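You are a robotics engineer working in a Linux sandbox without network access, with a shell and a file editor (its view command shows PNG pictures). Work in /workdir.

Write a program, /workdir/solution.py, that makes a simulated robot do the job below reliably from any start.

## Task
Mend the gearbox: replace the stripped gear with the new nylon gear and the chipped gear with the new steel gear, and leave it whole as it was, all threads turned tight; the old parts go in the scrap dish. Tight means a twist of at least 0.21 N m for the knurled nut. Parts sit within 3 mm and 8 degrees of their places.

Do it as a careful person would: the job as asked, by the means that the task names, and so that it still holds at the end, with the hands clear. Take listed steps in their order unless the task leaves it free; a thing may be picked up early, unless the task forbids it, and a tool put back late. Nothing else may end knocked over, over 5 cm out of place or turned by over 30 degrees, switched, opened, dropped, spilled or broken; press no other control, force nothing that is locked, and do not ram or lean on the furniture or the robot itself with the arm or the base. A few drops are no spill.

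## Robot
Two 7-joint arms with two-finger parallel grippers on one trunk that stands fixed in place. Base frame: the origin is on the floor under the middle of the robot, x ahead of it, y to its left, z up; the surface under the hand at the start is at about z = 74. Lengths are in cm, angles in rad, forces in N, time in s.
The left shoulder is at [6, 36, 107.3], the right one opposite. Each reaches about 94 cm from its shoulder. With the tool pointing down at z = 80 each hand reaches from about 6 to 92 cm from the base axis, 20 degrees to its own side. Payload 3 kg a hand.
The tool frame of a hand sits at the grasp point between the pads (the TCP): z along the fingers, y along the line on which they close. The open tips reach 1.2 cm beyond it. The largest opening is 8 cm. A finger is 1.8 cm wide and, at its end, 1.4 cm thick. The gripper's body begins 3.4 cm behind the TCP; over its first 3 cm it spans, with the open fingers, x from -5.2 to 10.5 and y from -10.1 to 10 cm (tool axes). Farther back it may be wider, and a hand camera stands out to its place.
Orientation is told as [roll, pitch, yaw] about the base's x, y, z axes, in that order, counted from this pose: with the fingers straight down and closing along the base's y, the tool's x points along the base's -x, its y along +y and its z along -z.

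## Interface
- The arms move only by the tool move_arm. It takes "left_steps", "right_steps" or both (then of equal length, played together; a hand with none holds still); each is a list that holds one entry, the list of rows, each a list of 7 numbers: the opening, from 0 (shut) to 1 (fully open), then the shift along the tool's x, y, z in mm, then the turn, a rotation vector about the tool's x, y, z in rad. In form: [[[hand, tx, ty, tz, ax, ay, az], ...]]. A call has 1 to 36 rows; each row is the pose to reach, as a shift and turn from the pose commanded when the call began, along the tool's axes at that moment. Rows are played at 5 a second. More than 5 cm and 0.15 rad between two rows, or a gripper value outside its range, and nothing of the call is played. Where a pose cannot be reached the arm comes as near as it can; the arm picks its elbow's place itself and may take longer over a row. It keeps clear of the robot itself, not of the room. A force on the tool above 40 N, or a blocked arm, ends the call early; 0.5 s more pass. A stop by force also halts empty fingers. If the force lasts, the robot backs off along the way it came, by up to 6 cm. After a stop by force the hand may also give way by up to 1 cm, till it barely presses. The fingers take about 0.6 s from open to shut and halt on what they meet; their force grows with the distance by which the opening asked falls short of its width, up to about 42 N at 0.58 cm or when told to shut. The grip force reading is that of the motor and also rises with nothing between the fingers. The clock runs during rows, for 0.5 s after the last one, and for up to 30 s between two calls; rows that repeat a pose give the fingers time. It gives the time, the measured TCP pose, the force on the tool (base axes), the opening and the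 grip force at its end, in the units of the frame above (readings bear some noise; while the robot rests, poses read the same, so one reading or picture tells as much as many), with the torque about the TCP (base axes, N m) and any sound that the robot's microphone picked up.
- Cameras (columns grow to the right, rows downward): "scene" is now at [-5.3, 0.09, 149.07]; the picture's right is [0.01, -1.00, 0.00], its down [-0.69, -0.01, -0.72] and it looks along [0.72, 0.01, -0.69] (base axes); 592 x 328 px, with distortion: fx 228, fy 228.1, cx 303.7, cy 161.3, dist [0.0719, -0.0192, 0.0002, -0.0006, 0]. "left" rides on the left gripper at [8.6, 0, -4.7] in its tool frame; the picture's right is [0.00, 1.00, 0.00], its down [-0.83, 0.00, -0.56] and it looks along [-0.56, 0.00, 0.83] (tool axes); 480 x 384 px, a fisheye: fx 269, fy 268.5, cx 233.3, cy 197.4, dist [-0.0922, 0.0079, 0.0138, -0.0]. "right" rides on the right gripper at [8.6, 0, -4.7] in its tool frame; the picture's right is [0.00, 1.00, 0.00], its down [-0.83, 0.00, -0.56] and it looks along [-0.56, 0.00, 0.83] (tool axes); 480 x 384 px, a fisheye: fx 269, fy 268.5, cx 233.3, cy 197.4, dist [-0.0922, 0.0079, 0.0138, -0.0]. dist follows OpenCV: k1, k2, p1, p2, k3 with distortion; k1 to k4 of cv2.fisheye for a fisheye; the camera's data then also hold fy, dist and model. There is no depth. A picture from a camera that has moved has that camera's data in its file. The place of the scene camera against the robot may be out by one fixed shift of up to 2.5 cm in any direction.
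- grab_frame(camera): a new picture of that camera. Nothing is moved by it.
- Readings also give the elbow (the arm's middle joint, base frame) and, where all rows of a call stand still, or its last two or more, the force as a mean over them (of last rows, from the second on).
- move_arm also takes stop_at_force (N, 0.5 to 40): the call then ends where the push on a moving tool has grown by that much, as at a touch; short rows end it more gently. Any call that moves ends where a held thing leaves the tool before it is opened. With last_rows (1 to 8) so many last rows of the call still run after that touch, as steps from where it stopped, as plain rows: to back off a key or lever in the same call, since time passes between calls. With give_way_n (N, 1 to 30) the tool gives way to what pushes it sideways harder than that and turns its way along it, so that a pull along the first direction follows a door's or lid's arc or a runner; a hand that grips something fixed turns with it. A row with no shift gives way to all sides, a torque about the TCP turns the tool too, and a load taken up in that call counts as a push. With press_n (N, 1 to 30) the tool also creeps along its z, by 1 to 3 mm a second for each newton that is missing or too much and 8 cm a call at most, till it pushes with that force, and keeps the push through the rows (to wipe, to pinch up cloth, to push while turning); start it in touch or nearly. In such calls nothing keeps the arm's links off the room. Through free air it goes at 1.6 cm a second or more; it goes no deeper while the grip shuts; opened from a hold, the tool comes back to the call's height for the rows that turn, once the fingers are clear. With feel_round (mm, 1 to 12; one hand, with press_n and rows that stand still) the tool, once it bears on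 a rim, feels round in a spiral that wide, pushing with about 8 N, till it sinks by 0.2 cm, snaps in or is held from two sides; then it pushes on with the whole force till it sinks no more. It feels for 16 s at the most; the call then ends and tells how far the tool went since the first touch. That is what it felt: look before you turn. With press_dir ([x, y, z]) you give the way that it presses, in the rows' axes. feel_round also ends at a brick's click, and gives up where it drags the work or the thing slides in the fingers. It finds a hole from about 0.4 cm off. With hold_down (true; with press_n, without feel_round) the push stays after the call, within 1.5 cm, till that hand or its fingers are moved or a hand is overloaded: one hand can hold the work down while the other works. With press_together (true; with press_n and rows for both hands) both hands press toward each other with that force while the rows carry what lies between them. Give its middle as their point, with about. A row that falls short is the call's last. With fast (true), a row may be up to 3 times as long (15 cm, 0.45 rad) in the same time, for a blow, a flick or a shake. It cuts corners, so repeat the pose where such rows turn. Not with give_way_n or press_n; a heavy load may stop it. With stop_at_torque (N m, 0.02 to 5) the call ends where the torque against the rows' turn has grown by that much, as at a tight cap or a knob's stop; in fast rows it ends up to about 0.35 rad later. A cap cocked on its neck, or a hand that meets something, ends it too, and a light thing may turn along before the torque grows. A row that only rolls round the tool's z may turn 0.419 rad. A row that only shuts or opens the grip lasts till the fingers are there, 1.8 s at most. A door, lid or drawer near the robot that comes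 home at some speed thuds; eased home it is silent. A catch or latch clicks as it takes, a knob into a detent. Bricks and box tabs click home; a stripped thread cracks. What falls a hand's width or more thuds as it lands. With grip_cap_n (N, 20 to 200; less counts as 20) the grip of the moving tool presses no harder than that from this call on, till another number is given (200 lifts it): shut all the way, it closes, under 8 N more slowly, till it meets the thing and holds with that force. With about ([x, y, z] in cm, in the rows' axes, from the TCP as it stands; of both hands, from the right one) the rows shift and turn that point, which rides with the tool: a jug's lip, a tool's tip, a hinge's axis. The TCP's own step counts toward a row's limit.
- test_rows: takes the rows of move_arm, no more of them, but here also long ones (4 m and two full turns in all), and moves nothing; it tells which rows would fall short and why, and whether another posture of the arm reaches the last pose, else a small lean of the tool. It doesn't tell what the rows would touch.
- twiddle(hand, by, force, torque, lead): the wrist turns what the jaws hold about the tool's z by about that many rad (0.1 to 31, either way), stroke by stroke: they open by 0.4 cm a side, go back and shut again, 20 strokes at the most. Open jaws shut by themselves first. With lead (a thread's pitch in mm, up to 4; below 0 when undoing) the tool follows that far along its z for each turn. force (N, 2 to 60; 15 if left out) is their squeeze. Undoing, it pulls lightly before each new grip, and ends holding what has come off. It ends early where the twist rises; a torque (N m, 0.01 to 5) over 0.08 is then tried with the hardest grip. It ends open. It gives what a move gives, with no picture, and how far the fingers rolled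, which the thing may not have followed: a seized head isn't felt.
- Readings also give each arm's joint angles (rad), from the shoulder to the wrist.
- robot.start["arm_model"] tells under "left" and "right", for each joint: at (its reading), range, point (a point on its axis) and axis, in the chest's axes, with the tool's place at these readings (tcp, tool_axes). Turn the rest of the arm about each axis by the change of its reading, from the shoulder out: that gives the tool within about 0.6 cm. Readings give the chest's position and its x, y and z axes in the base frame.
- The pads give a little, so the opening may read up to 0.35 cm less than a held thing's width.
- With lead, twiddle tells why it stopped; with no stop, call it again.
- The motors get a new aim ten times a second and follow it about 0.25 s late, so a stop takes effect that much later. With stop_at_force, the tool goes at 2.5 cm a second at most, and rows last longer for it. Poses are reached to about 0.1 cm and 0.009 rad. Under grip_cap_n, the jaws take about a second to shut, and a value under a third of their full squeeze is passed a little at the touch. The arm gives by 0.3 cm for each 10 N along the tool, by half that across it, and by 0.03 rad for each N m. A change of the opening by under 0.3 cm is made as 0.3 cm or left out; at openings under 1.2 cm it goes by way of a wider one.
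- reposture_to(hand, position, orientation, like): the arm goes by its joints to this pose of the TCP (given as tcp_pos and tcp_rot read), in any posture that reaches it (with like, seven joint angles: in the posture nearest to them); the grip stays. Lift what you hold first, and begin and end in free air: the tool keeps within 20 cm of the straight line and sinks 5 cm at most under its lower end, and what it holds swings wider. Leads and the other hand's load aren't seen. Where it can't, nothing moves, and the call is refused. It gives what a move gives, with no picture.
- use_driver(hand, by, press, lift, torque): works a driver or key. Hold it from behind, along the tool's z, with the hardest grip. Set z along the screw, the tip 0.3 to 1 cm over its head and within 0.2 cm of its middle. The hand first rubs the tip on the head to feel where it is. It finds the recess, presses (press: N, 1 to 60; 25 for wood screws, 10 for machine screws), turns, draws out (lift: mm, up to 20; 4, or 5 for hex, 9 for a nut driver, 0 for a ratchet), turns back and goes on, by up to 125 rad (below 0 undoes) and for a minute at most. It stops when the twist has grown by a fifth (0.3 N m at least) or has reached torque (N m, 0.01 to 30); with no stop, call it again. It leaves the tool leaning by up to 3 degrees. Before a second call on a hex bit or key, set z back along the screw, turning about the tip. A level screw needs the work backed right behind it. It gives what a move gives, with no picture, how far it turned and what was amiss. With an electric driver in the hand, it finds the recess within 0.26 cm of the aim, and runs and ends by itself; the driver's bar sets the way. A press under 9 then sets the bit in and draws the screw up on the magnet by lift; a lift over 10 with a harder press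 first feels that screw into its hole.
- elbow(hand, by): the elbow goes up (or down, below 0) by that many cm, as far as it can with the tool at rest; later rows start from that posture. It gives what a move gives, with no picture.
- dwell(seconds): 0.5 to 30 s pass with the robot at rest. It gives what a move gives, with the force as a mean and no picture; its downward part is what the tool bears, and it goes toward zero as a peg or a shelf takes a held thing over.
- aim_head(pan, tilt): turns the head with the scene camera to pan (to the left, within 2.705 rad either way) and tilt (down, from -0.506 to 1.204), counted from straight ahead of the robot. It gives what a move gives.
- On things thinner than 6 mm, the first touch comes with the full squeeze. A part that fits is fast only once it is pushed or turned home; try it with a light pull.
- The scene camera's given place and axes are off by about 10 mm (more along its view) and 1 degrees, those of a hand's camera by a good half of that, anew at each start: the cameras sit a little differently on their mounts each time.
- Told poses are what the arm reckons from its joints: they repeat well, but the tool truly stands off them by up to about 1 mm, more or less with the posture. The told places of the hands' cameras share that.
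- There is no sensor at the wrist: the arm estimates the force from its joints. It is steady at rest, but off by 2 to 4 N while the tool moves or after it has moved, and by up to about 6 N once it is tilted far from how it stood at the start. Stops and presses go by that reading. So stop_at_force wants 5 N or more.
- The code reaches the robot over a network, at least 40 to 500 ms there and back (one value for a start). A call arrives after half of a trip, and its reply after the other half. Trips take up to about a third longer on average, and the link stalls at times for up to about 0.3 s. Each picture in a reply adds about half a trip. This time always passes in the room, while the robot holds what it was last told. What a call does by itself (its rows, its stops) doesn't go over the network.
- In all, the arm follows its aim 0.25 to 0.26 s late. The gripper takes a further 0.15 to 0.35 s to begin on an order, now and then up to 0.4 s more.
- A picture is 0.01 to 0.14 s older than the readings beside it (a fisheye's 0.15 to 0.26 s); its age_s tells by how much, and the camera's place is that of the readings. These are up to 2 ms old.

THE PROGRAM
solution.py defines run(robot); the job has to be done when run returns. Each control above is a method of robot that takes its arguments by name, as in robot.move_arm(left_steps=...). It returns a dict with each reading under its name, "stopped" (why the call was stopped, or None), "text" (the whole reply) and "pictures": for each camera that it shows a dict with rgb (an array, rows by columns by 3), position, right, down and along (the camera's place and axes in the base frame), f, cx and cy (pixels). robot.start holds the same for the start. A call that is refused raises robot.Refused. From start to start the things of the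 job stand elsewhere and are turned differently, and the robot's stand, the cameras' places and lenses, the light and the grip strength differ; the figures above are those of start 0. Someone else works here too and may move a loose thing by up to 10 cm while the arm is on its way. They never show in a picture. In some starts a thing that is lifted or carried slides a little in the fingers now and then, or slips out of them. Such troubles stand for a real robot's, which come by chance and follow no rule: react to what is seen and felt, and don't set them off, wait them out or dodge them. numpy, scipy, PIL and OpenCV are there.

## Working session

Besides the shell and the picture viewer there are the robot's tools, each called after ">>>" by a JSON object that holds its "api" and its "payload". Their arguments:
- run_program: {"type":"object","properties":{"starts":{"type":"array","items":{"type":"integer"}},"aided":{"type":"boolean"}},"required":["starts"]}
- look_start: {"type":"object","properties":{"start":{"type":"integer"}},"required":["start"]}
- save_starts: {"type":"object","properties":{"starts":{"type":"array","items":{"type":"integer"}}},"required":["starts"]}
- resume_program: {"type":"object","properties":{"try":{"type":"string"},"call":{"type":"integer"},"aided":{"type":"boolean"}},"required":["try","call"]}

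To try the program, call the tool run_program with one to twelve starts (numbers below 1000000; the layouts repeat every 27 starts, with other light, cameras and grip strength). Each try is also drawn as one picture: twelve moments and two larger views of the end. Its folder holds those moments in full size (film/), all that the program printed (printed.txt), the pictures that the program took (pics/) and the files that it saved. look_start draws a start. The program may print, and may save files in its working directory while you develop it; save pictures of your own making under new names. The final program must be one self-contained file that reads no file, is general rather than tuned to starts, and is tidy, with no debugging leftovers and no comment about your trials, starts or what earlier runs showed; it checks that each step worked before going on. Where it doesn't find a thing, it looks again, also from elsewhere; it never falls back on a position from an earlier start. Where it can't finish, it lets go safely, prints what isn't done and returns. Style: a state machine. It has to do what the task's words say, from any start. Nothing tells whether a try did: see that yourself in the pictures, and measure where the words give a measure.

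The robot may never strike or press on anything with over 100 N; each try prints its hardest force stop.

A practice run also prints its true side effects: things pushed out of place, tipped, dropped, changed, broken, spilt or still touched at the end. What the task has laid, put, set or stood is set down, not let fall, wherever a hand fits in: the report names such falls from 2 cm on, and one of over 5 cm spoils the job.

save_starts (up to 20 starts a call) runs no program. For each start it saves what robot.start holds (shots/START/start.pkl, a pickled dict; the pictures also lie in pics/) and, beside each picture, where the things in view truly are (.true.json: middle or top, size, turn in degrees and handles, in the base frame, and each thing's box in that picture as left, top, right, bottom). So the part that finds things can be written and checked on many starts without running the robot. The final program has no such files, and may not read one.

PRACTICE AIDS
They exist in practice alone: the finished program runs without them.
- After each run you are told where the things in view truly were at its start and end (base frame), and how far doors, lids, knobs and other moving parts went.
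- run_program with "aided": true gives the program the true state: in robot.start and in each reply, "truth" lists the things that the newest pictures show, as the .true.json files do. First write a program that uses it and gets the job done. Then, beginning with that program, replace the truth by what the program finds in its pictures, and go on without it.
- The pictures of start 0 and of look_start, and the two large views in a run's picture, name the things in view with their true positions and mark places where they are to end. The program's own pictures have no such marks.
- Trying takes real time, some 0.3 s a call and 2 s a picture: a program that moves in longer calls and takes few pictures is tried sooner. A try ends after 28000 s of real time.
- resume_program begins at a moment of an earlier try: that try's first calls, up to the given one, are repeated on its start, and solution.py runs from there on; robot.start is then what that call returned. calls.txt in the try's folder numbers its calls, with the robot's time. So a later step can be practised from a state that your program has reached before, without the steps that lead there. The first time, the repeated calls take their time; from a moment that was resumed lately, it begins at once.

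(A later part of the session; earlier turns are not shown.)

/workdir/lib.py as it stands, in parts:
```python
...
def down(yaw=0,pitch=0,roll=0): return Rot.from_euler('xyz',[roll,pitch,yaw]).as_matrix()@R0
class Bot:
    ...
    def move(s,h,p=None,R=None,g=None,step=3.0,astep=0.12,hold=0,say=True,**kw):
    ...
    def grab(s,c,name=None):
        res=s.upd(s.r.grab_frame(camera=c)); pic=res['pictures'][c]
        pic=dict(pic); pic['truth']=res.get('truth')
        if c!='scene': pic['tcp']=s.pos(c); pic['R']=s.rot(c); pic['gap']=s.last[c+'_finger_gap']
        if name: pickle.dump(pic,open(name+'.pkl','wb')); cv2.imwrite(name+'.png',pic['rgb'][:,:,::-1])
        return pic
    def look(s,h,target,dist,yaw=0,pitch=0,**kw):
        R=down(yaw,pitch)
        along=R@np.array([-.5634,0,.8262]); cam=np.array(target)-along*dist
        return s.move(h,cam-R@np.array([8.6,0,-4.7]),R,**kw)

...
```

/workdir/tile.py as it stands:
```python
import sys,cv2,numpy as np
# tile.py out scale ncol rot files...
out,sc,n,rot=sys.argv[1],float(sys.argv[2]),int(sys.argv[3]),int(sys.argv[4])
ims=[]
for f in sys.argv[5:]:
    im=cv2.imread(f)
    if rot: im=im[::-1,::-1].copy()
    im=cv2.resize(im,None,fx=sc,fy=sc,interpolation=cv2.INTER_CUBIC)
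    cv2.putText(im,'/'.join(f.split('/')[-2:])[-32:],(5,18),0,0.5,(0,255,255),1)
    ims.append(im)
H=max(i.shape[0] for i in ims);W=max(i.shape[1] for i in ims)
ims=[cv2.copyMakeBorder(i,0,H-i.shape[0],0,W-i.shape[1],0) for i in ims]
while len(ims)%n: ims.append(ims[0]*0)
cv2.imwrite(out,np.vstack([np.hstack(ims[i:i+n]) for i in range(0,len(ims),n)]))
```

```bash
cd /workdir; cat runs/006_start7/calls.txt | tail -4; cat > solution.py <<'E'
import sys,os
sys.path.insert(0,'/workdir')
from lib import *
def run(robot):
    b=Bot(robot); h='right'; b.g[h]=0
    print(robot.start['text'])
    n=np.array([51.2,-6.9,0])
    b.move(h,b.p[h]+[0,0,6],step=1)
    b.move(h,R=down(0))
    b.grab(h,'nutheld'); print(b.truth['knurled nut'])
    b.move(h,[45,-22,90]); b.move(h,[45,-22,77.5])
    b.move(h,[45,-22,75],step=.3,stop_at_force=6)
    b.move(h,g=0.6,hold=3)
    b.move(h,[45,-22,92])
    b.grab(h,'nutdown'); print(b.truth['knurled nut'])
    yaw=np.radians(-124+90)
    b.move(h,[51.2,-6.9,92],down(yaw),g=0.7)
    b.grab(h,'stud')
    b.move(h,[51.2,-6.9,86])
    b.move(h,[51.2,-6.9,82.5],step=.3,stop_at_force=6)
    b.move(h,b.p[h]+[0,0,.3])
    b.move(h,g=0,hold=3)
    b.grab(h,'covergrip')
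    b.move(h,b.p[h]+[0,0,1],step=.3); b.move(h,b.p[h]+[0,0,9],step=1)
    b.grab(h,'coverheld'); print(b.truth['gearbox cover'])
    b.move(h,[35,-8,b.p[h][2]])
    b.move(h,[35,-8,81])
    b.move(h,[35,-8,77],step=.3,stop_at_force=6)
    b.move(h,g=0.7,hold=3)
    b.move(h,[35,-8,95])
    b.grab(h,'coverdown'); print(b.truth['gearbox cover'])
    for i,(dy,pt) in enumerate([(0,0),(0,0.5),(0.9,0),(-0.9,0)]):
        b.look(h,[52.5,-5.5,79],21,yaw+dy,pt,g=1)
        b.grab(h,f'in{i}')
    print(b.truth)
E
```

```text
11 208.1 s twiddle
12 208.2 s grab_frame
13 225.9 s twiddle
14 226.0 s grab_frame
```

>>> {"api": "resume_program", "payload": {"try": "runs/006_start7", "call": 14, "aided": true}}

```text
start 7: the program ran to its end; ended at 267 s after 33 calls; force stops 0; side effects: none; picture: runs/007_start7/film.png
truly, at the start (base frame, cm): gear case middle [56.1, -1.0, 79.6], turned -124.0 degrees; nylon gear middle [65.2, 21.7, 75.9], turned -61.0 degrees; steel gear middle [54.3, 30.0, 75.4], turned -102.0 degrees; gearbox cover middle [52.5, -5.5, 81.2], turned -124.0 degrees; knurled nut middle [51.2, -6.9, 84.7], turned -124.0 degrees; scrap top [63.0, -28.0, 74.4], turned -90.0 degrees; scrap dish middle [63.0, -28.0, 75.1], turned -90.0 degrees; leaflet middle [92.5, 1.2, 87.3], turned -99.0 degrees
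truly, at the end (base frame, cm): gear case middle [59.1, 3.6, 79.6], turned -123.0 degrees; nylon gear middle [65.2, 21.7, 75.9], turned -61.0 degrees; steel gear middle [54.3, 30.0, 75.4], turned -102.0 degrees; gearbox cover middle [55.6, -0.9, 81.2], turned -123.0 degrees; knurled nut middle [42.9, -18.3, 74.9], turned 153.0 degrees; scrap top [63.0, -28.0, 74.4], turned -90.0 degrees; scrap dish middle [63.0, -28.0, 75.1], turned -90.0 degrees; leaflet middle [92.5, 1.2, 87.3], turned -99.0 degrees
 0.04, -0.03] gap 0.0 28.7 stop None 
right t 254.6 want [35. -8. 81.] at [34.92, -7.99, 81.03] [0.012, -0.011, -1.251] F [-2.6, 1.7, 0.8] T [-0.12, -0.23, 0.08] gap 0.0 28.7 stop None 
right t 258.0 want [35. -8. 77.] at [34.97, -7.98, 77.08] [0.012, -0.011, -1.251] F [-1.0, 2.2, 1.7] T [-0.25, -0.07, 0.1] gap 0.0 28.5 stop None 
right t 260.0 want [35. -8. 77.] at [34.97, -7.99, 77.01] [0.012, -0.011, -1.251] F [-0.4, 2.2, 0.9] T [-0.16, -0.1, 0.18] gap 5.54 0.1 stop None 
right t 261.8 want [35. -8. 95.] at [34.97, -7.99, 95.07] [0.012, -0.009, -1.251] F [-1.8, 1.6, -1.9] T [0.0, -0.16, 0.07] gap 5.54 0.1 stop None 
{'name': 'gearbox cover', 'centre': [55.6, -0.9, 81.2], 'size': [15.2, 9.6, 5.2], 'yaw': -123.0, 'tilt': 0, 'foot_top_z': [78.6, 83.8]}
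right t 263.4 want [49.82 -3.69 91.65] at [40.21, -6.35, 93.78] [0.003, -0.011, -1.023] F [0.3, 2.0, 1.6] T [-0.12, -0.14, 0.11] gap 7.95 0.0 stop None 
right t 264.4 want [55.18 -7.31 91.65] at [40.21, -6.37, 93.8] [0.005, -0.01, -1.025] F [0.4, 1.9, 1.7] T [-0.13, -0.14, 0.12] gap 7.95 0.2 stop None 
right t 265.3 want [49.42 -6.48 91.65] at [40.22, -6.24, 93.83] [0.005, -0.01, -1.025] F [0.5, 2.0, 1.4] T [-0.09, -0.11, 0.15] gap 7.95 0.1 stop None 
right t 267.1 want [52.25 -2.28 91.65] at [52.27, -2.28, 91.68] [0.0, -0.003, -1.49] F [-1.0, 0.4, -0.6] T [-0.18, -0.07, -0.01] gap 7.95 0.0 stop None 
{'gear case': {'name': 'gear case', 'centre': [59.1, 3.6, 79.6], 'size': [26.7, 10.6, 11.1], 'yaw': -123.0, 'tilt': 0, 'foot_top_z': [74.0, 85.1]}, 'nylon gear': {'name': 'nylon gear', 'centre': [65.2, 21.7, 75.9], 'size': [4.8, 4.8, 3.8], 'yaw': -61.0, 'tilt': 0, 'foot_top_z': [74.0, 77.8]}, 'steel gear': {'name': 'steel gear', 'centre': [54.3, 30.0, 75.4], 'size': [6.7, 6.7, 2.8], 'yaw': -102.0, 'tilt': 0, 'foot_top_z': [74.0, 76.8]}, 'gearbox cover': {'name': 'gearbox cover', 'centre': [55.6, -0.9, 81.2], 'size': [15.2, 9.6, 5.2], 'yaw': -123.0, 'tilt': 0, 'foot_top_z': [78.6, 83.8]}, 'knurled nut': {'name': 'knurled nut', 'centre': [42.9, -18.3, 74.9], 'size': [3.0, 3.0, 1.9], 'yaw': 153.0, 'tilt': 0, 'foot_top_z': [74.0, 75.9]}, 'scrap': {'name': 'scrap', 'top': [63.0, -28.0, 74.4], 'size': [11.4, 15.4], 'yaw': -90.0}, 'scrap dish': {'name': 'scrap dish', 'centre': [63.0, -28.0, 75.1], 'size': [12.0, 16.0, 2.2], 'yaw': -90.0, 'tilt': 0, 'foot_top_z': [74.0, 76.2]}, 'leaflet': {'name': 'leaflet', 'centre': [92.5, 1.2, 87.3], 'size': [42.0, 19.3, 26.5], 'yaw': -99.0, 'tilt': 0, 'foot_top_z': [74.0, 100.5]}}
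```

```bash
cd /workdir; head -c 5500 runs/007_start7/printed.txt | cut -c1-230;  d=runs/007_start7; python3 tile.py /tmp/c.png 1 3 1 $d/nutheld.png $d/nutdown.png $d/stud.png $d/covergrip.png $d/coverheld.png $d/in3.png
```

```text
taken
right t 227.9 want [51.2  -6.96 92.65] at [51.13, -6.89, 92.65] [-0.007, -0.005, -1.836] F [0.3, 2.0, -1.6] T [-0.2, 0.04, -0.09] gap 2.87 36.7 stop None 
right t 230.0 want [51.2  -6.96 92.65] at [51.15, -6.89, 92.65] [-0.005, -0.004, -1.246] F [-1.0, 1.0, -2.2] T [-0.24, -0.24, 0.05] gap 2.87 36.9 stop None 
{'name': 'knurled nut', 'centre': [51.2, -6.9, 92.0], 'size': [3.0, 3.0, 1.9], 'yaw': 154.0, 'tilt': 1, 'foot_top_z': [91.0, 93.0]}
right t 232.0 want [ 45. -22.  90.] at [34.81, -5.86, 90.09] [-0.007, -0.002, -1.244] F [0.1, 1.3, -0.7] T [0.08, 0.01, 0.08] gap 2.87 37.2 stop None 
right t 234.0 want [ 45.  -22.   77.5] at [42.52, -17.93, 80.65] [-0.007, -0.002, -1.246] F [0.4, 2.1, -1.6] T [-0.12, 0.07, -0.04] gap 2.87 37.1 stop None 
right t 235.4 want [ 45. -22.  75.] at [42.92, -18.33, 80.1] [0.003, -0.007, -1.26] F [-0.8, 1.8, 0.4] T [-0.16, -0.03, 0.2] gap 2.87 37.2 stop None 
right t 237.2 want [ 42.92 -18.33  80.1 ] at [42.9, -18.32, 80.11] [0.003, -0.007, -1.26] F [-0.8, 2.0, 1.1] T [-0.16, -0.03, 0.22] gap 4.77 0.1 stop None 
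right t 238.0 want [ 45. -22.  92.] at [43.0, -18.46, 80.41] [0.003, -0.007, -1.26] F [-0.6, 3.1, -0.2] T [-0.17, -0.07, 0.04] gap 4.77 0.0 stop None 
{'name': 'knurled nut', 'centre': [42.9, -18.3, 74.9], 'size': [3.0, 3.0, 1.9], 'yaw': 153.0, 'tilt': 0, 'foot_top_z': [74.0, 75.9]}
right t 239.5 want [51.2 -6.9 92. ] at [43.12, -18.06, 80.73] [0.012, -0.01, -1.251] F [0.0, 0.5, -1.9] T [0.04, -0.01, -0.01] gap 5.57 0.0 stop None 
right t 241.3 want [51.2 -6.9 86. ] at [51.3, -6.89, 86.06] [0.009, -0.012, -1.251] F [-0.9, 1.3, -0.1] T [-0.04, -0.17, -0.01] gap 5.57 0.2 stop None 
right t 244.1 want [51.2 -6.9 82.5] at [51.29, -6.88, 83.24] [0.012, -0.011, -1.251] F [-1.3, 2.1, 0.4] T [-0.1, -0.11, 0.15] gap 5.57 0.0 stop stopped in row 11 (right hand): the force on the tool changed by as much as was asked;
right t 244.9 want [51.29 -6.88 83.54] at [51.31, -6.92, 83.51] [0.012, -0.011, -1.251] F [-0.7, 2.2, -1.3] T [-0.2, 0.04, -0.07] gap 5.57 0.0 stop None 
right t 246.9 want [51.29 -6.88 83.54] at [51.31, -6.92, 83.51] [0.012, -0.011, -1.251] F [-0.5, 2.2, -1.3] T [-0.23, 0.07, -0.08] gap 0.0 28.6 stop None 
right t 248.5 want [51.29 -6.88 84.54] at [51.24, -6.93, 84.58] [0.012, -0.011, -1.251] F [1.2, 3.6, -3.5] T [-0.32, 0.13, -0.11] gap 0.0 28.4 stop None 
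right t 250.9 want [51.29 -6.88 93.54] at [51.27, -6.87, 93.59] [0.012, -0.011, -1.251] F [-0.6, 2.1, -1.6] T [0.11, 0.04, 0.07] gap 0.0 28.8 stop None 
{'name': 'gearbox cover', 'centre': [55.6, -0.9, 81.2], 'size': [15.2, 9.6, 5.2], 'yaw': -123.0, 'tilt': 0, 'foot_top_z': [78.6, 83.8]}
right t 252.8 want [35.   -8.   93.54] at [34.9, -7.98, 93.62] [0.014, -0.011, -1.253] F [1.0, 4.0, 0.6] T [-0.31, 0.04, -0.03] gap 0.0 28.7 stop None 
right t 254.6 want [35. -8. 81.] at [34.92, -7.99, 81.03] [0.012, -0.011, -1.251] F [-2.6, 1.7, 0.8] T [-0.12, -0.23, 0.08] gap 0.0 28.7 stop None 
right t 258.0 want [35. -8. 77.] at [34.97, -7.98, 77.08] [0.012, -0.011, -1.251] F [-1.0, 2.2, 1.7] T [-0.25, -0.07, 0.1] gap 0.0 28.5 stop None 
right t 260.0 want [35. -8. 77.] at [34.97, -7.99, 77.01] [0.012, -0.011, -1.251] F [-0.4, 2.2, 0.9] T [-0.16, -0.1, 0.18] gap 5.54 0.1 stop None 
right t 261.8 want [35. -8. 95.] at [34.97, -7.99, 95.07] [0.012, -0.009, -1.251] F [-1.8, 1.6, -1.9] T [0.0, -0.16, 0.07] gap 5.54 0.1 stop None 
{'name': 'gearbox cover', 'centre': [55.6, -0.9, 81.2], 'size': [15.2, 9.6, 5.2], 'yaw': -123.0, 'tilt': 0, 'foot_top_z': [78.6, 83.8]}
right t 263.4 want [49.82 -3.69 91.65] at [40.21, -6.35, 93.78] [0.003, -0.011, -1.023] F [0.3, 2.0, 1.6] T [-0.12, -0.14, 0.11] gap 7.95 0.0 stop None 
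right t 264.4 want [55.18 -7.31 91.65] at [40.21, -6.37, 93.8] [0.005, -0.01, -1.025] F [0.4, 1.9, 1.7] T [-0.13, -0.14, 0.12] gap 7.95 0.2 stop None 
right t 265.3 want [49.42 -6.48 91.65] at [40.22, -6.24, 93.83] [0.005, -0.01, -1.025] F [0.5, 2.0, 1.4] T [-0.09, -0.11, 0.15] gap 7.95 0.1 stop None 
right t 267.1 want [52.25 -2.28 91.65] at [52.27, -2.28, 91.68] [0.0, -0.003, -1.49] F [-1.0, 0.4, -0.6] T [-0.18, -0.07, -0.01] gap 7.95 0.0 stop None 
{'gear case': {'name': 'gear case', 'centre': [59.1, 3.6, 79.6], 'size': [26.7, 10.6, 11.1], 'yaw': -123.0, 'tilt': 0, 'foot_top_z': [74.0, 85.1]}, 'nylon gear': {'name': 'nylon gear', 'centre': [65.2, 21.7, 75.9], 'size': [4.8, 4
```

View /tmp/c.png

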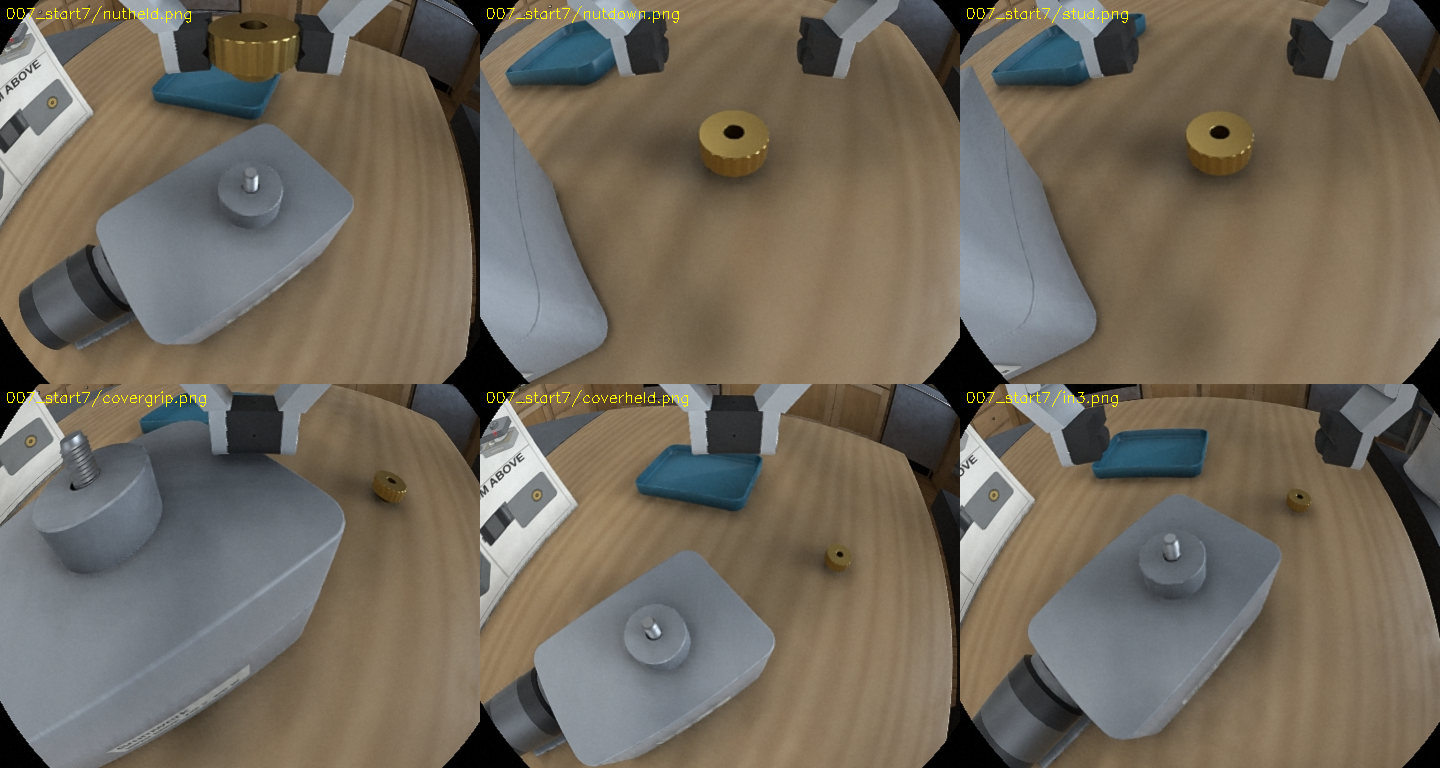

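```bash
cd /workdir; cat > lib.py <<'E'
import numpy as np, cv2, pickle, time
from scipy.spatial.transform import Rotation as Rot
R0=np.diag([-1.,1,-1])
def rpy2R(r): return Rot.from_euler('xyz',r).as_matrix()@R0
def down(yaw=0,pitch=0,roll=0): return Rot.from_euler('xyz',[roll,pitch,yaw]).as_matrix()@R0
def wrap(a): return (a+np.pi)%(2*np.pi)-np.pi
class Bot:
    def __init__(s,robot):
        s.r=robot; s.last=robot.start; s.truth={}
        if 'left_tcp_pos' not in robot.start: s.upd(robot.dwell(seconds=0.5))
        s.upd(robot.start)
        s.p={};s.e={}
        for h in('left','right'): s.sync(h)
        s.g={h:(0 if s.last[h+'_finger_force']>8 else min(1,s.last[h+'_finger_gap']/8)) for h in('left','right')}
    def upd(s,res):
        if 'left_tcp_pos' in res: s.last=res
        t=res.get('truth')
        if t:
            for x in t: s.truth[x['name']]=x
        return res
    def pos(s,h): return np.array(s.last[h+'_tcp_pos'],float)
    def rot(s,h): return rpy2R(s.last[h+'_tcp_rot'])
    def eul(s,h):
        e=np.array(s.last[h+'_tcp_rot'],float); q=s.last[h+'_joint angles']
        est=(q[0]+q[2]-q[6])*(1 if h=='right' else -1)
        e[2]=est+wrap(e[2]-est); return e
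    def sync(s,h): s.p[h]=s.pos(h); s.e[h]=s.eul(h)
    def move(s,h,p=None,yaw=None,pitch=0,roll=0,g=None,step=3.0,astep=0.13,hold=0,say=True,check=True,**kw):
        p=s.p[h].copy() if p is None else np.array(p,float); g=s.g[h] if g is None else g
        e=np.array([roll,pitch,s.e[h][2] if yaw is None else yaw])
        while True:
            d=p-s.p[h]; de=e-s.e[h]
            n=max(1,int(np.ceil(max(np.linalg.norm(d)/step,np.linalg.norm(de)/astep))))
            m=min(n,36-hold,20 if abs(de[2])>2.5 else 36)
            Rs=rpy2R(s.e[h]); rows=[]
            for k in range(1,m+1):
                rows.append([g,*(Rs.T@d*10*k/n),*Rot.from_matrix(Rs.T@rpy2R(s.e[h]+de*k/n)).as_rotvec()])
            if m==n: rows+=[rows[-1]]*hold
            rows=[[float(x) for x in r] for r in rows]
            res=s.upd(s.r.move_arm(**{h+'_steps':[rows]},**kw))
            s.p[h]=s.p[h]+d*m/n; s.e[h]=s.e[h]+de*m/n; s.g[h]=g
            if say: s.say(h,res,s.p[h])
            if res['stopped'] or any(k in kw for k in('press_n','give_way_n')): s.sync(h); break
            if check and (np.linalg.norm(s.pos(h)-s.p[h])>0.6 or abs(s.eul(h)-s.e[h]).max()>0.05): print(res['text']); raise RuntimeError('short')
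            if m==n: break
        return res
    def up(s,h,dz,**kw): return s.move(h,s.p[h]+[0,0,dz],**kw)
    def say(s,h,res,p=None):
        print(h[0],res['clock'],'want',None if p is None else np.round(p,2),'at',res[h+'_tcp_pos'],res[h+'_tcp_rot'],'F',res[h+'_ft_force'],'T',res[h+'_ft_torque'],'gap',res[h+'_finger_gap'],res[h+'_finger_force'],(res['stopped'] or '')[:150],short(res))
    def grab(s,c,name=None):
        res=s.upd(s.r.grab_frame(camera=c)); pic=res['pictures'][c]
        pic=dict(pic); pic['truth']=res.get('truth')
        if c!='scene': pic['tcp']=s.pos(c); pic['R']=s.rot(c); pic['gap']=s.last[c+'_finger_gap']
        if name: pickle.dump(pic,open(name+'.pkl','wb')); cv2.imwrite(name+'.png',pic['rgb'][:,:,::-1])
        return pic
    def look(s,h,target,dist,yaw=0,pitch=0,**kw):
        R=down(yaw,pitch)
        along=R@np.array([-.5634,0,.8262]); cam=np.array(target)-along*dist
        return s.move(h,cam-R@np.array([8.6,0,-4.7]),yaw,pitch,**kw)
    def tr(s,*names):
        for n in names:
            t=s.truth.get(n); print('   T',n,t and (t['centre'],t['yaw'],t['tilt'],t['foot_top_z'],t['size']))
def short(res):
    return '|'.join(l for l in res['text'].split('\n') if not l.startswith(('left','right','chest','head','clock','stopped')))
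E
cat > solution.py <<'E'
import sys,os
sys.path.insert(0,'/workdir')
from lib import *
def run(robot):
    b=Bot(robot); h='right'; b.g[h]=0; t0=time.time()
    print(b.e, b.last['right_joint angles'])
    b.up(h,6,step=1)
    b.move(h,yaw=0)
    b.grab(h,'nutheld'); b.tr('knurled nut')
    b.move(h,[45,-25,90]); b.move(h,[45,-25,77.5])
    b.move(h,[45,-25,75],step=.3,stop_at_force=6)
    b.move(h,g=0.6,hold=3)
    b.move(h,[45,-25,92])
    b.grab(h,'nutdown'); b.tr('knurled nut')
    yaw=np.radians(-124+90)
    b.move(h,[51.2,-6.9,92],yaw,g=0.7)
    b.grab(h,'stud')
    b.move(h,[51.2,-6.9,86])
    b.move(h,[51.2,-6.9,83.5],step=.5)
    b.move(h,g=0,hold=3)
    b.grab(h,'covergrip')
    b.up(h,1,step=.3); b.up(h,9,step=1)
    b.grab(h,'coverheld'); b.tr('gearbox cover','gear case')
    b.move(h,[36,-12,b.p[h][2]])
    b.move(h,[36,-12,81])
    b.move(h,[36,-12,77],step=.3,stop_at_force=6)
    b.move(h,g=0.7,hold=3)
    b.move(h,[36,-12,95])
    b.grab(h,'coverdown'); b.tr('gearbox cover')
    for i,(dy,pt) in enumerate([(0,0),(0,0.4),(0.9,0),(-0.7,0)]):
        b.look(h,[52.5,-5.5,79],21,yaw+dy,pt,g=1)
        b.grab(h,f'in{i}')
    b.tr(*[n for n in b.truth if n!='scrap']); print(time.time()-t0)
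E
```

```text
(no output)
```

>>> {"api": "resume_program", "payload": {"try": "runs/006_start7", "call": 14, "aided": true}}

```text
start 7: the program ran to its end; ended at 276 s after 33 calls; force stops 0; side effects: none; picture: runs/008_start7/film.png
truly, at the start (base frame, cm): gear case middle [56.1, -1.0, 79.6], turned -124.0 degrees; nylon gear middle [65.2, 21.7, 75.9], turned -61.0 degrees; steel gear middle [54.3, 30.0, 75.4], turned -102.0 degrees; gearbox cover middle [52.5, -5.5, 81.2], turned -124.0 degrees; knurled nut middle [51.2, -6.9, 84.7], turned -124.0 degrees; scrap top [63.0, -28.0, 74.4], turned -90.0 degrees; scrap dish middle [63.0, -28.0, 75.1], turned -90.0 degrees; leaflet middle [92.5, 1.2, 87.3], turned -99.0 degrees
truly, at the end (base frame, cm): gear case middle [56.1, -1.0, 79.6], turned -124.0 degrees; nylon gear middle [65.2, 21.7, 75.9], turned -61.0 degrees; steel gear middle [54.3, 30.0, 75.4], turned -102.0 degrees; gearbox cover middle [37.3, -10.6, 76.6], turned -124.0 degrees; knurled nut middle [45.1, -25.0, 74.9], turned -135.0 degrees; stripped gear middle [53.7, -3.2, 78.9], turned -124.0 degrees; chipped gear middle [51.2, -6.9, 80.1], turned -124.0 degrees; scrap top [63.0, -28.0, 74.4], turned -90.0 degrees; scrap dish middle [63.0, -28.0, 75.1], turned -90.0 degrees; leaflet middle [92.5, 1.2, 87.3], turned -99.0 degrees
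56.8 want [51.2 -6.9 93.5] at [51.15, -6.94, 93.51] [-0.004, 0.0, -0.59] F [-0.9, 1.3, -4.0] T [-0.12, -0.06, -0.05] gap 3.58 37.1  
   T gearbox cover ([52.5, -5.5, 91.2], -124.0, 0, [88.5, 93.8], [15.2, 9.6, 5.2])
   T gear case ([56.1, -1.0, 79.6], -124.0, 0, [74.0, 85.1], [26.7, 10.6, 11.1])
r 258.8 want [ 36.  -12.   93.5] at [35.9, -12.04, 93.52] [-0.004, 0.0, -0.59] F [2.0, 2.7, -3.3] T [-0.17, 0.17, -0.01] gap 3.58 36.9  
r 260.4 want [ 36. -12.  81.] at [35.91, -12.01, 81.03] [-0.004, 0.0, -0.588] F [0.0, 0.8, -3.1] T [-0.07, -0.08, 0.1] gap 3.58 36.4  
r 262.8 want [ 36. -12.  77.] at [35.93, -12.06, 78.9] [-0.004, 0.0, -0.59] F [-1.2, 0.2, -1.8] T [-0.04, -0.14, 0.09] gap 3.58 36.8 stopped in row 9 (right hand): the force on the tool changed by as much as was asked; the commanded pose now lies on the row's line, as far along as t 
r 264.2 want [ 35.93 -12.06  78.9 ] at [35.93, -12.05, 78.9] [-0.002, 0.0, -0.59] F [-1.1, -0.1, 0.8] T [0.05, -0.16, 0.1] gap 5.59 0.1  
r 266.0 want [ 36. -12.  95.] at [35.94, -12.01, 95.0] [0.002, 0.0, -0.59] F [-2.8, 2.8, -1.3] T [-0.32, -0.27, -0.11] gap 5.59 0.2  
   T gearbox cover ([37.3, -10.6, 76.6], -124.0, 0, [74.0, 79.2], [15.2, 9.6, 5.2])
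r 268.0 want [49.82 -3.69 91.65] at [49.81, -3.67, 91.69] [-0.002, 0.0, -0.588] F [-0.3, 3.4, 0.1] T [-0.28, -0.26, 0.1] gap 7.98 0.0  
r 269.5 want [54.12 -6.59 91.91] at [54.05, -6.55, 91.93] [0.007, 0.401, -0.588] F [0.2, 2.0, 0.8] T [-0.15, 0.03, 0.16] gap 7.98 0.0  
r 271.9 want [49.42 -6.48 91.65] at [49.45, -6.5, 91.7] [-0.002, -0.005, 0.306] F [0.5, 2.4, -0.2] T [-0.14, -0.02, 0.04] gap 7.98 0.0  
r 275.3 want [51.62 -2.39 91.65] at [51.66, -2.44, 91.69] [0.002, 0.004, -1.297] F [-0.7, 0.3, 0.9] T [-0.14, 0.03, -0.06] gap 7.98 0.0  
   T gear case ([56.1, -1.0, 79.6], -124.0, 0, [74.0, 85.1], [26.7, 10.6, 11.1])
   T nylon gear ([65.2, 21.7, 75.9], -61.0, 0, [74.0, 77.8], [4.8, 4.8, 3.8])
   T steel gear ([54.3, 30.0, 75.4], -102.0, 0, [74.0, 76.8], [6.7, 6.7, 2.8])
   T gearbox cover ([37.3, -10.6, 76.6], -124.0, 0, [74.0, 79.2], [15.2, 9.6, 5.2])
   T knurled nut ([45.1, -25.0, 74.9], -135.0, 0, [74.0, 75.9], [3.0, 3.0, 1.9])
   T scrap dish ([63.0, -28.0, 75.1], -90.0, 0, [74.0, 76.2], [12.0, 16.0, 2.2])
   T leaflet ([92.5, 1.2, 87.3], -99.0, 0, [74.0, 100.5], [42.0, 19.3, 26.5])
   T stripped gear ([53.7, -3.2, 78.9], -124.0, 0, [77.0, 80.8], [4.8, 4.8, 3.8])
   T chipped gear ([51.2, -6.9, 80.1], -124.0, 0, [78.7, 81.5], [6.7, 6.7, 2.8])
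51.15398049354553
```

```bash
cd /workdir; head -n 22 runs/008_start7/printed.txt | cut -c1-230; grep -m1 -o 'stopped in row.*' runs/008_start7/printed.txt;  d=runs/008_start7; python3 tile.py /tmp/c.png 1.35 3 1 $d/covergrip.png $d/coverheld.png $d/in?.png; tail -3 $d/calls.txt
```

```text
{'left': array([ 0.   ,  0.   , -0.002]), 'right': array([-7.00000000e-03, -3.00000000e-03,  4.44718531e+00])} [-0.419, 0.541, 0.976, 2.224, -0.691, 0.73, -3.407]
r 227.9 want [51.2  -6.96 92.65] at [51.14, -6.9, 92.66] [0.002, -0.002, -1.836] F [-0.2, 1.9, -1.8] T [-0.19, -0.02, -0.11] gap 2.87 36.5  
r 232.5 want [51.2  -6.96 92.65] at [51.16, -6.9, 92.66] [0.003, 0.004, 1.913] F [0.9, 2.8, -1.1] T [-0.16, -0.01, 0.07] gap 2.87 36.8  
r 236.1 want [51.2  -6.96 92.65] at [51.2, -6.94, 92.68] [0.002, 0.0, 0.005] F [-1.7, 1.7, -1.0] T [-0.06, -0.2, 0.05] gap 2.87 36.7  
   T knurled nut ([51.2, -6.9, 92.0], -135.0, 1, [91.0, 93.0], [3.0, 3.0, 1.9])
r 238.3 want [ 45. -25.  90.] at [45.06, -25.01, 90.04] [0.0, 0.0, 0.0] F [-1.9, 3.1, 0.3] T [-0.26, -0.19, 0.1] gap 2.87 37.1  
r 239.9 want [ 45.  -25.   77.5] at [45.0, -24.97, 77.55] [0.0, 0.0, 0.002] F [-0.7, 2.9, -1.1] T [-0.21, -0.04, 0.09] gap 2.87 37.1  
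r 242.3 want [ 45. -25.  75.] at [45.07, -24.96, 75.61] [0.0, 0.0, 0.0] F [-1.1, 1.1, 0.3] T [-0.12, -0.18, 0.1] gap 2.87 36.6 stopped in row 9 (right hand): the force on the tool changed by as much as was asked; the commanded pos
r 244.1 want [ 45.07 -24.96  75.61] at [45.08, -24.95, 75.61] [0.0, 0.0, 0.0] F [-1.3, 1.1, 0.8] T [-0.12, -0.19, 0.1] gap 4.77 0.0  
r 245.9 want [ 45. -25.  92.] at [44.91, -25.03, 92.07] [0.0, -0.002, 0.002] F [-1.1, 1.2, -0.4] T [-0.09, -0.13, 0.04] gap 4.77 0.1  
   T knurled nut ([45.1, -25.0, 74.9], -135.0, 0, [74.0, 75.9], [3.0, 3.0, 1.9])
r 248.1 want [51.2 -6.9 92. ] at [51.18, -6.86, 91.9] [-0.009, 0.0, -0.593] F [0.3, 1.6, -0.7] T [-0.07, -0.1, 0.12] gap 5.57 0.1  
r 249.3 want [51.2 -6.9 86. ] at [51.13, -6.87, 86.03] [-0.005, -0.002, -0.59] F [0.4, 1.4, 1.2] T [-0.07, 0.07, 0.07] gap 5.57 0.0  
r 250.9 want [51.2 -6.9 83.5] at [51.15, -6.93, 83.46] [-0.005, 0.0, -0.59] F [0.2, 2.4, 0.1] T [0.0, 0.03, 0.29] gap 5.57 0.1  
r 252.7 want [51.2 -6.9 83.5] at [51.14, -6.93, 83.47] [-0.004, 0.0, -0.59] F [0.8, 2.9, 0.2] T [-0.07, -0.05, 0.26] gap 3.58 37.6  
r 254.3 want [51.2 -6.9 84.5] at [51.12, -6.96, 84.48] [-0.005, 0.0, -0.59] F [0.3, 3.2, -4.5] T [-0.29, -0.03, 0.03] gap 3.58 36.6  
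r 256.8 want [51.2 -6.9 93.5] at [51.15, -6.94, 93.51] [-0.004, 0.0, -0.59] F [-0.9, 1.3, -4.0] T [-0.12, -0.06, -0.05] gap 3.58 37.1  
   T gearbox cover ([52.5, -5.5, 91.2], -124.0, 0, [88.5, 93.8], [15.2, 9.6, 5.2])
   T gear case ([56.1, -1.0, 79.6], -124.0, 0, [74.0, 85.1], [26.7, 10.6, 11.1])
r 258.8 want [ 36.  -12.   93.5] at [35.9, -12.04, 93.52] [-0.004, 0.0, -0.59] F [2.0, 2.7, -3.3] T [-0.17, 0.17, -0.01] gap 3.58 36.9  
r 260.4 want [ 36. -12.  81.] at [35.91, -12.01, 81.03] [-0.004, 0.0, -0.588] F [0.0, 0.8, -3.1] T [-0.07, -0.08, 0.1] gap 3.58 36.4  
r 262.8 want [ 36. -12.  77.] at [35.93, -12.06, 78.9] [-0.004, 0.0, -0.59] F [-1.2, 0.2, -1.8] T [-0.04, -0.14, 0.09] gap 3.58 36.8 stopped in row 9 (right hand): the force on the tool changed by as much as was asked; the command
stopped in row 9 (right hand): the force on the tool changed by as much as was asked; the commanded pose now lies on the row's line, as far along as t 
45 272.0 s grab_frame
46 275.3 s move_arm
47 275.4 s grab_frame
```

View /tmp/c.png

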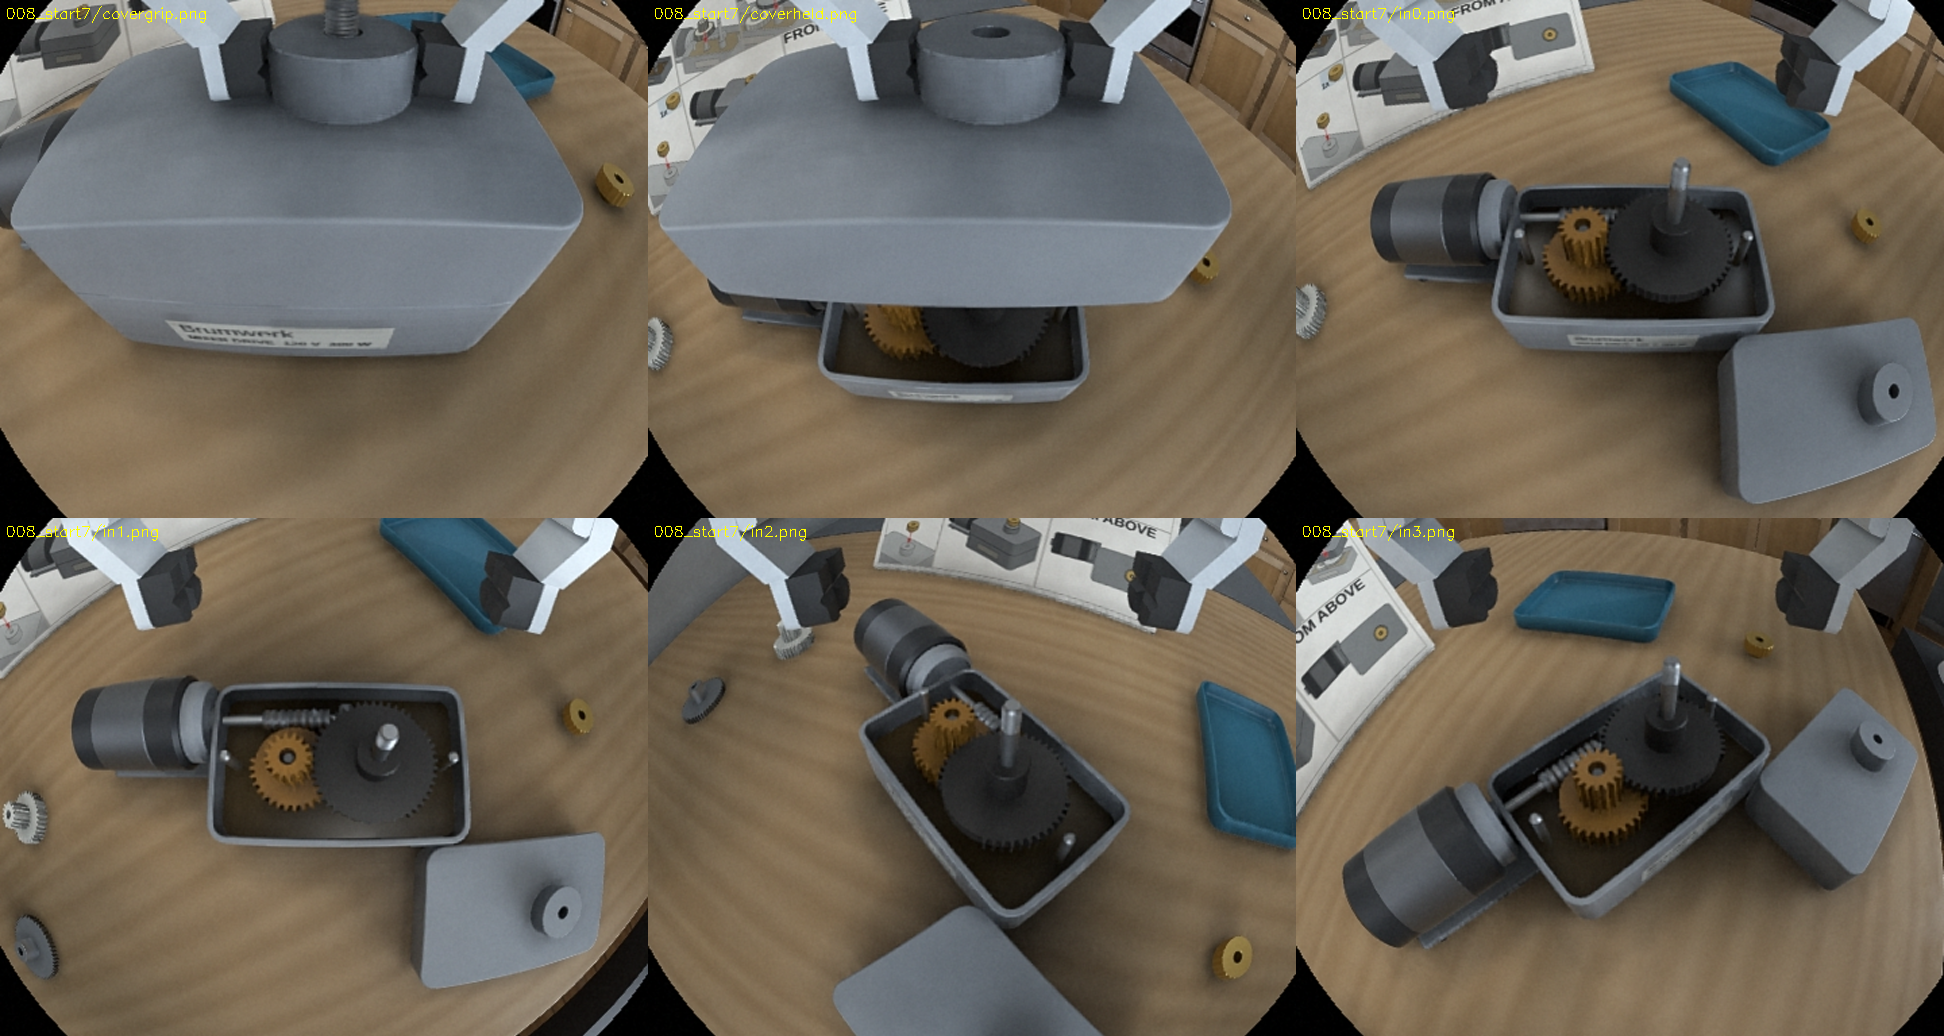

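```bash
cd /workdir; cat > solution.py <<'E'
import sys,os
sys.path.insert(0,'/workdir')
from lib import *
def run(robot):
    b=Bot(robot); h='right'; t0=time.time()
    yaw=np.radians(-124+90)
    S=np.array([51.2,-6.9,0]); P=np.array([53.7,-3.2,0]); Z=np.array([0,0,1.])
    b.move(h,S+90*Z,yaw,g=0.5)
    b.move(h,S+83*Z,step=1)
    b.move(h,S+80.8*Z,step=.15,stop_at_force=6)
    b.up(h,.2)
    b.move(h,g=0,hold=3)
    b.grab(h,'chipgrip')
    b.up(h,1,step=.3); b.up(h,7,step=1)
    b.grab(h,'chipheld'); b.tr('chipped gear','gear case')
    b.move(h,[63,-24.5,90],0); b.move(h,[63,-24.5,79]); b.move(h,[63,-24.5,76],step=.3,stop_at_force=6)
    b.move(h,g=0.5,hold=3); b.up(h,14)
    b.grab(h,'chipdown'); b.tr('chipped gear')
    b.move(h,P+90*Z,yaw-0.7)
    b.grab(h,'strip0')
    b.move(h,P+83*Z,yaw-0.7,g=0.42)
    b.move(h,P+79.8*Z,step=.15,stop_at_force=6)
    b.grab(h,'strip1'); b.tr('stripped gear','gear case')
E
```

```text
(no output)
```

>>> {"api": "resume_program", "payload": {"try": "runs/008_start7", "call": 47, "aided": true}}

```text
start 7: the program ran to its end; ended at 306 s after 20 calls; force stops 0; side effects: none; picture: runs/009_start7/film.png
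truly, at the start (base frame, cm): gear case middle [56.1, -1.0, 79.6], turned -124.0 degrees; nylon gear middle [65.2, 21.7, 75.9], turned -61.0 degrees; steel gear middle [54.3, 30.0, 75.4], turned -102.0 degrees; gearbox cover middle [52.5, -5.5, 81.2], turned -124.0 degrees; knurled nut middle [51.2, -6.9, 84.7], turned -124.0 degrees; scrap top [63.0, -28.0, 74.4], turned -90.0 degrees; scrap dish middle [63.0, -28.0, 75.1], turned -90.0 degrees; leaflet middle [92.5, 1.2, 87.3], turned -99.0 degrees
truly, at the end (base frame, cm): gear case middle [56.1, -1.0, 79.6], turned -124.0 degrees; nylon gear middle [65.2, 21.7, 75.9], turned -61.0 degrees; steel gear middle [54.3, 30.0, 75.4], turned -102.0 degrees; gearbox cover middle [37.3, -10.6, 76.6], turned -124.0 degrees; knurled nut middle [45.1, -25.0, 74.9], turned -135.0 degrees; stripped gear middle [53.7, -3.2, 78.9], turned -124.0 degrees; chipped gear middle [63.0, -24.7, 76.8], turned -89.0 degrees; scrap top [63.0, -28.0, 74.4], turned -90.0 degrees; scrap dish middle [63.0, -28.0, 75.1], turned -90.0 degrees; leaflet middle [92.5, 1.2, 87.3], turned -99.0 degrees
, 0.1] gap 3.98 0.1  
r 282.3 want [51.2 -6.9 80.8] at [51.19, -6.99, 81.67] [0.002, -0.002, -0.593] F [-1.1, 2.9, 0.5] T [-0.32, -0.01, 0.17] gap 3.98 0.1 stopped in row 12 (right hand): the force on the tool changed by as much as was asked; the commanded pose now lies on the row's line, as far along as  
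r 283.1 want [51.19 -6.99 81.87] at [51.19, -6.97, 81.9] [0.0, -0.002, -0.592] F [-1.1, 2.4, -1.6] T [-0.11, -0.1, 0.03] gap 3.98 0.1  
r 285.1 want [51.19 -6.99 81.87] at [51.18, -6.98, 81.88] [0.0, -0.002, -0.592] F [-1.3, 2.3, -1.5] T [-0.13, -0.11, 0.03] gap 2.17 37.3  
r 286.7 want [51.19 -6.99 82.87] at [51.17, -6.96, 82.9] [0.0, -0.002, -0.592] F [-0.9, 1.7, -4.4] T [-0.07, -0.08, 0.0] gap 2.17 36.8  
r 288.7 want [51.19 -6.99 89.87] at [51.13, -6.88, 89.88] [0.0, -0.002, -0.593] F [-0.9, 2.8, -3.1] T [-0.09, -0.17, -0.06] gap 2.17 36.8  
   T chipped gear ([51.1, -6.9, 88.1], -124.0, 0, [86.7, 89.5], [6.7, 6.7, 2.8])
   T gear case ([56.1, -1.0, 79.6], -124.0, 0, [74.0, 85.1], [26.7, 10.6, 11.1])
r 291.1 want [ 63.  -24.5  90. ] at [63.04, -24.42, 90.04] [0.0, 0.004, -0.007] F [-1.1, 3.9, -3.5] T [-0.37, -0.24, 0.01] gap 2.17 36.9  
r 292.6 want [ 63.  -24.5  79. ] at [63.03, -24.51, 79.27] [0.0, 0.002, 0.002] F [-2.7, 0.4, 5.5] T [-0.06, 0.0, 0.1] gap 2.18 37.5  
r 293.6 want [ 63.  -24.5  76. ] at [62.96, -24.43, 79.29] [-0.001, 0.003, 0.002] F [-1.0, 2.4, -1.5] T [-0.04, 0.03, 0.31] gap 2.17 37.1 stopped in row 2 (right hand): the force on the tool changed by as much as was asked; the commanded pose now lies on the row's line, as far along as t 
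r 295.0 want [ 62.96 -24.43  79.29] at [62.97, -24.44, 79.29] [-0.001, 0.003, 0.002] F [-0.8, 2.3, 0.3] T [-0.1, 0.05, 0.27] gap 3.98 0.0  
r 296.8 want [ 62.96 -24.43  93.29] at [62.91, -24.46, 93.27] [0.0, 0.0, 0.0] F [0.7, 2.8, -0.6] T [-0.12, -0.02, -0.05] gap 3.98 0.1  
   T chipped gear ([63.0, -24.7, 76.8], -89.0, 19, [74.4, 79.3], [6.7, 6.7, 2.8])
r 299.6 want [53.7 -3.2 90. ] at [53.82, -3.21, 89.9] [0.0, 0.0, -1.302] F [-0.9, 2.5, 2.1] T [-0.13, -0.09, 0.16] gap 3.98 0.1  
r 301.0 want [53.7 -3.2 83. ] at [53.77, -3.25, 82.96] [0.0, 0.0, -1.299] F [-0.1, 1.2, -0.3] T [0.07, -0.01, 0.13] gap 3.37 0.0  
r 306.0 want [53.7 -3.2 79.8] at [53.78, -3.19, 79.7] [0.0, 0.002, -1.299] F [-0.8, 1.2, -0.2] T [-0.14, -0.03, 0.09] gap 3.37 0.0  
   T stripped gear ([53.7, -3.2, 78.9], -124.0, 0, [77.0, 80.8], [4.8, 4.8, 3.8])
   T gear case ([56.1, -1.0, 79.6], -124.0, 0, [74.0, 85.1], [26.7, 10.6, 11.1])
```

```bash
cd /workdir; tail -1 runs/009_start7/calls.txt; cat > solution.py <<'E'
import sys,os
sys.path.insert(0,'/workdir')
from lib import *
def run(robot):
    b=Bot(robot); h='right'; t0=time.time()
    yaw=np.radians(-124+90)
    S=np.array([51.2,-6.9,0]); P=np.array([53.7,-3.2,0]); Z=np.array([0,0,1.])
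    b.move(h,P+80.1*Z)
    b.move(h,g=0,hold=3)
    b.grab(h,'stripgrip')
    b.up(h,1,step=.3); b.up(h,9,step=1)
    b.grab(h,'stripheld'); b.tr('stripped gear','gear case')
    b.move(h,[58.5,-30,90],0); b.move(h,[58.5,-30,80]); b.move(h,[58.5,-30,76],step=.3,stop_at_force=6)
    b.move(h,g=0.5,hold=3); b.up(h,14)
    b.grab(h,'stripdown'); b.tr('stripped gear')
    for i,(dy,pt) in enumerate([(0,0),(0,0.4),(0.9,0),(-0.7,0),(2.2,0)]):
        b.look(h,[52.5,-5.5,79],18 if i else 21,yaw+dy,pt,g=1) if i<2 else b.look(h,[52.5,-5.5,79],21,yaw+dy,pt,g=1)
        b.grab(h,f'em{i}')
    b.move(h,[45,-40,105],0)
    h='left'
    N=np.array([65.2,21.7,0])
    b.move(h,N+88*Z,0,g=.6); b.move(h,N+77.1*Z,step=1.5); b.move(h,g=0,hold=3)
    b.up(h,14); b.grab(h,'nyheld'); b.tr('nylon gear')
    b.move(h,P+90*Z,yaw-.7); b.move(h,P+85*Z); b.move(h)
    b.grab(h,'nyover'); b.tr('nylon gear')
    b.move(h,P+79.7*Z,step=.15,stop_at_force=6)
    b.grab(h,'nyin'); b.tr('nylon gear','gear case')
E
```

```text
67 306.1 s grab_frame
```

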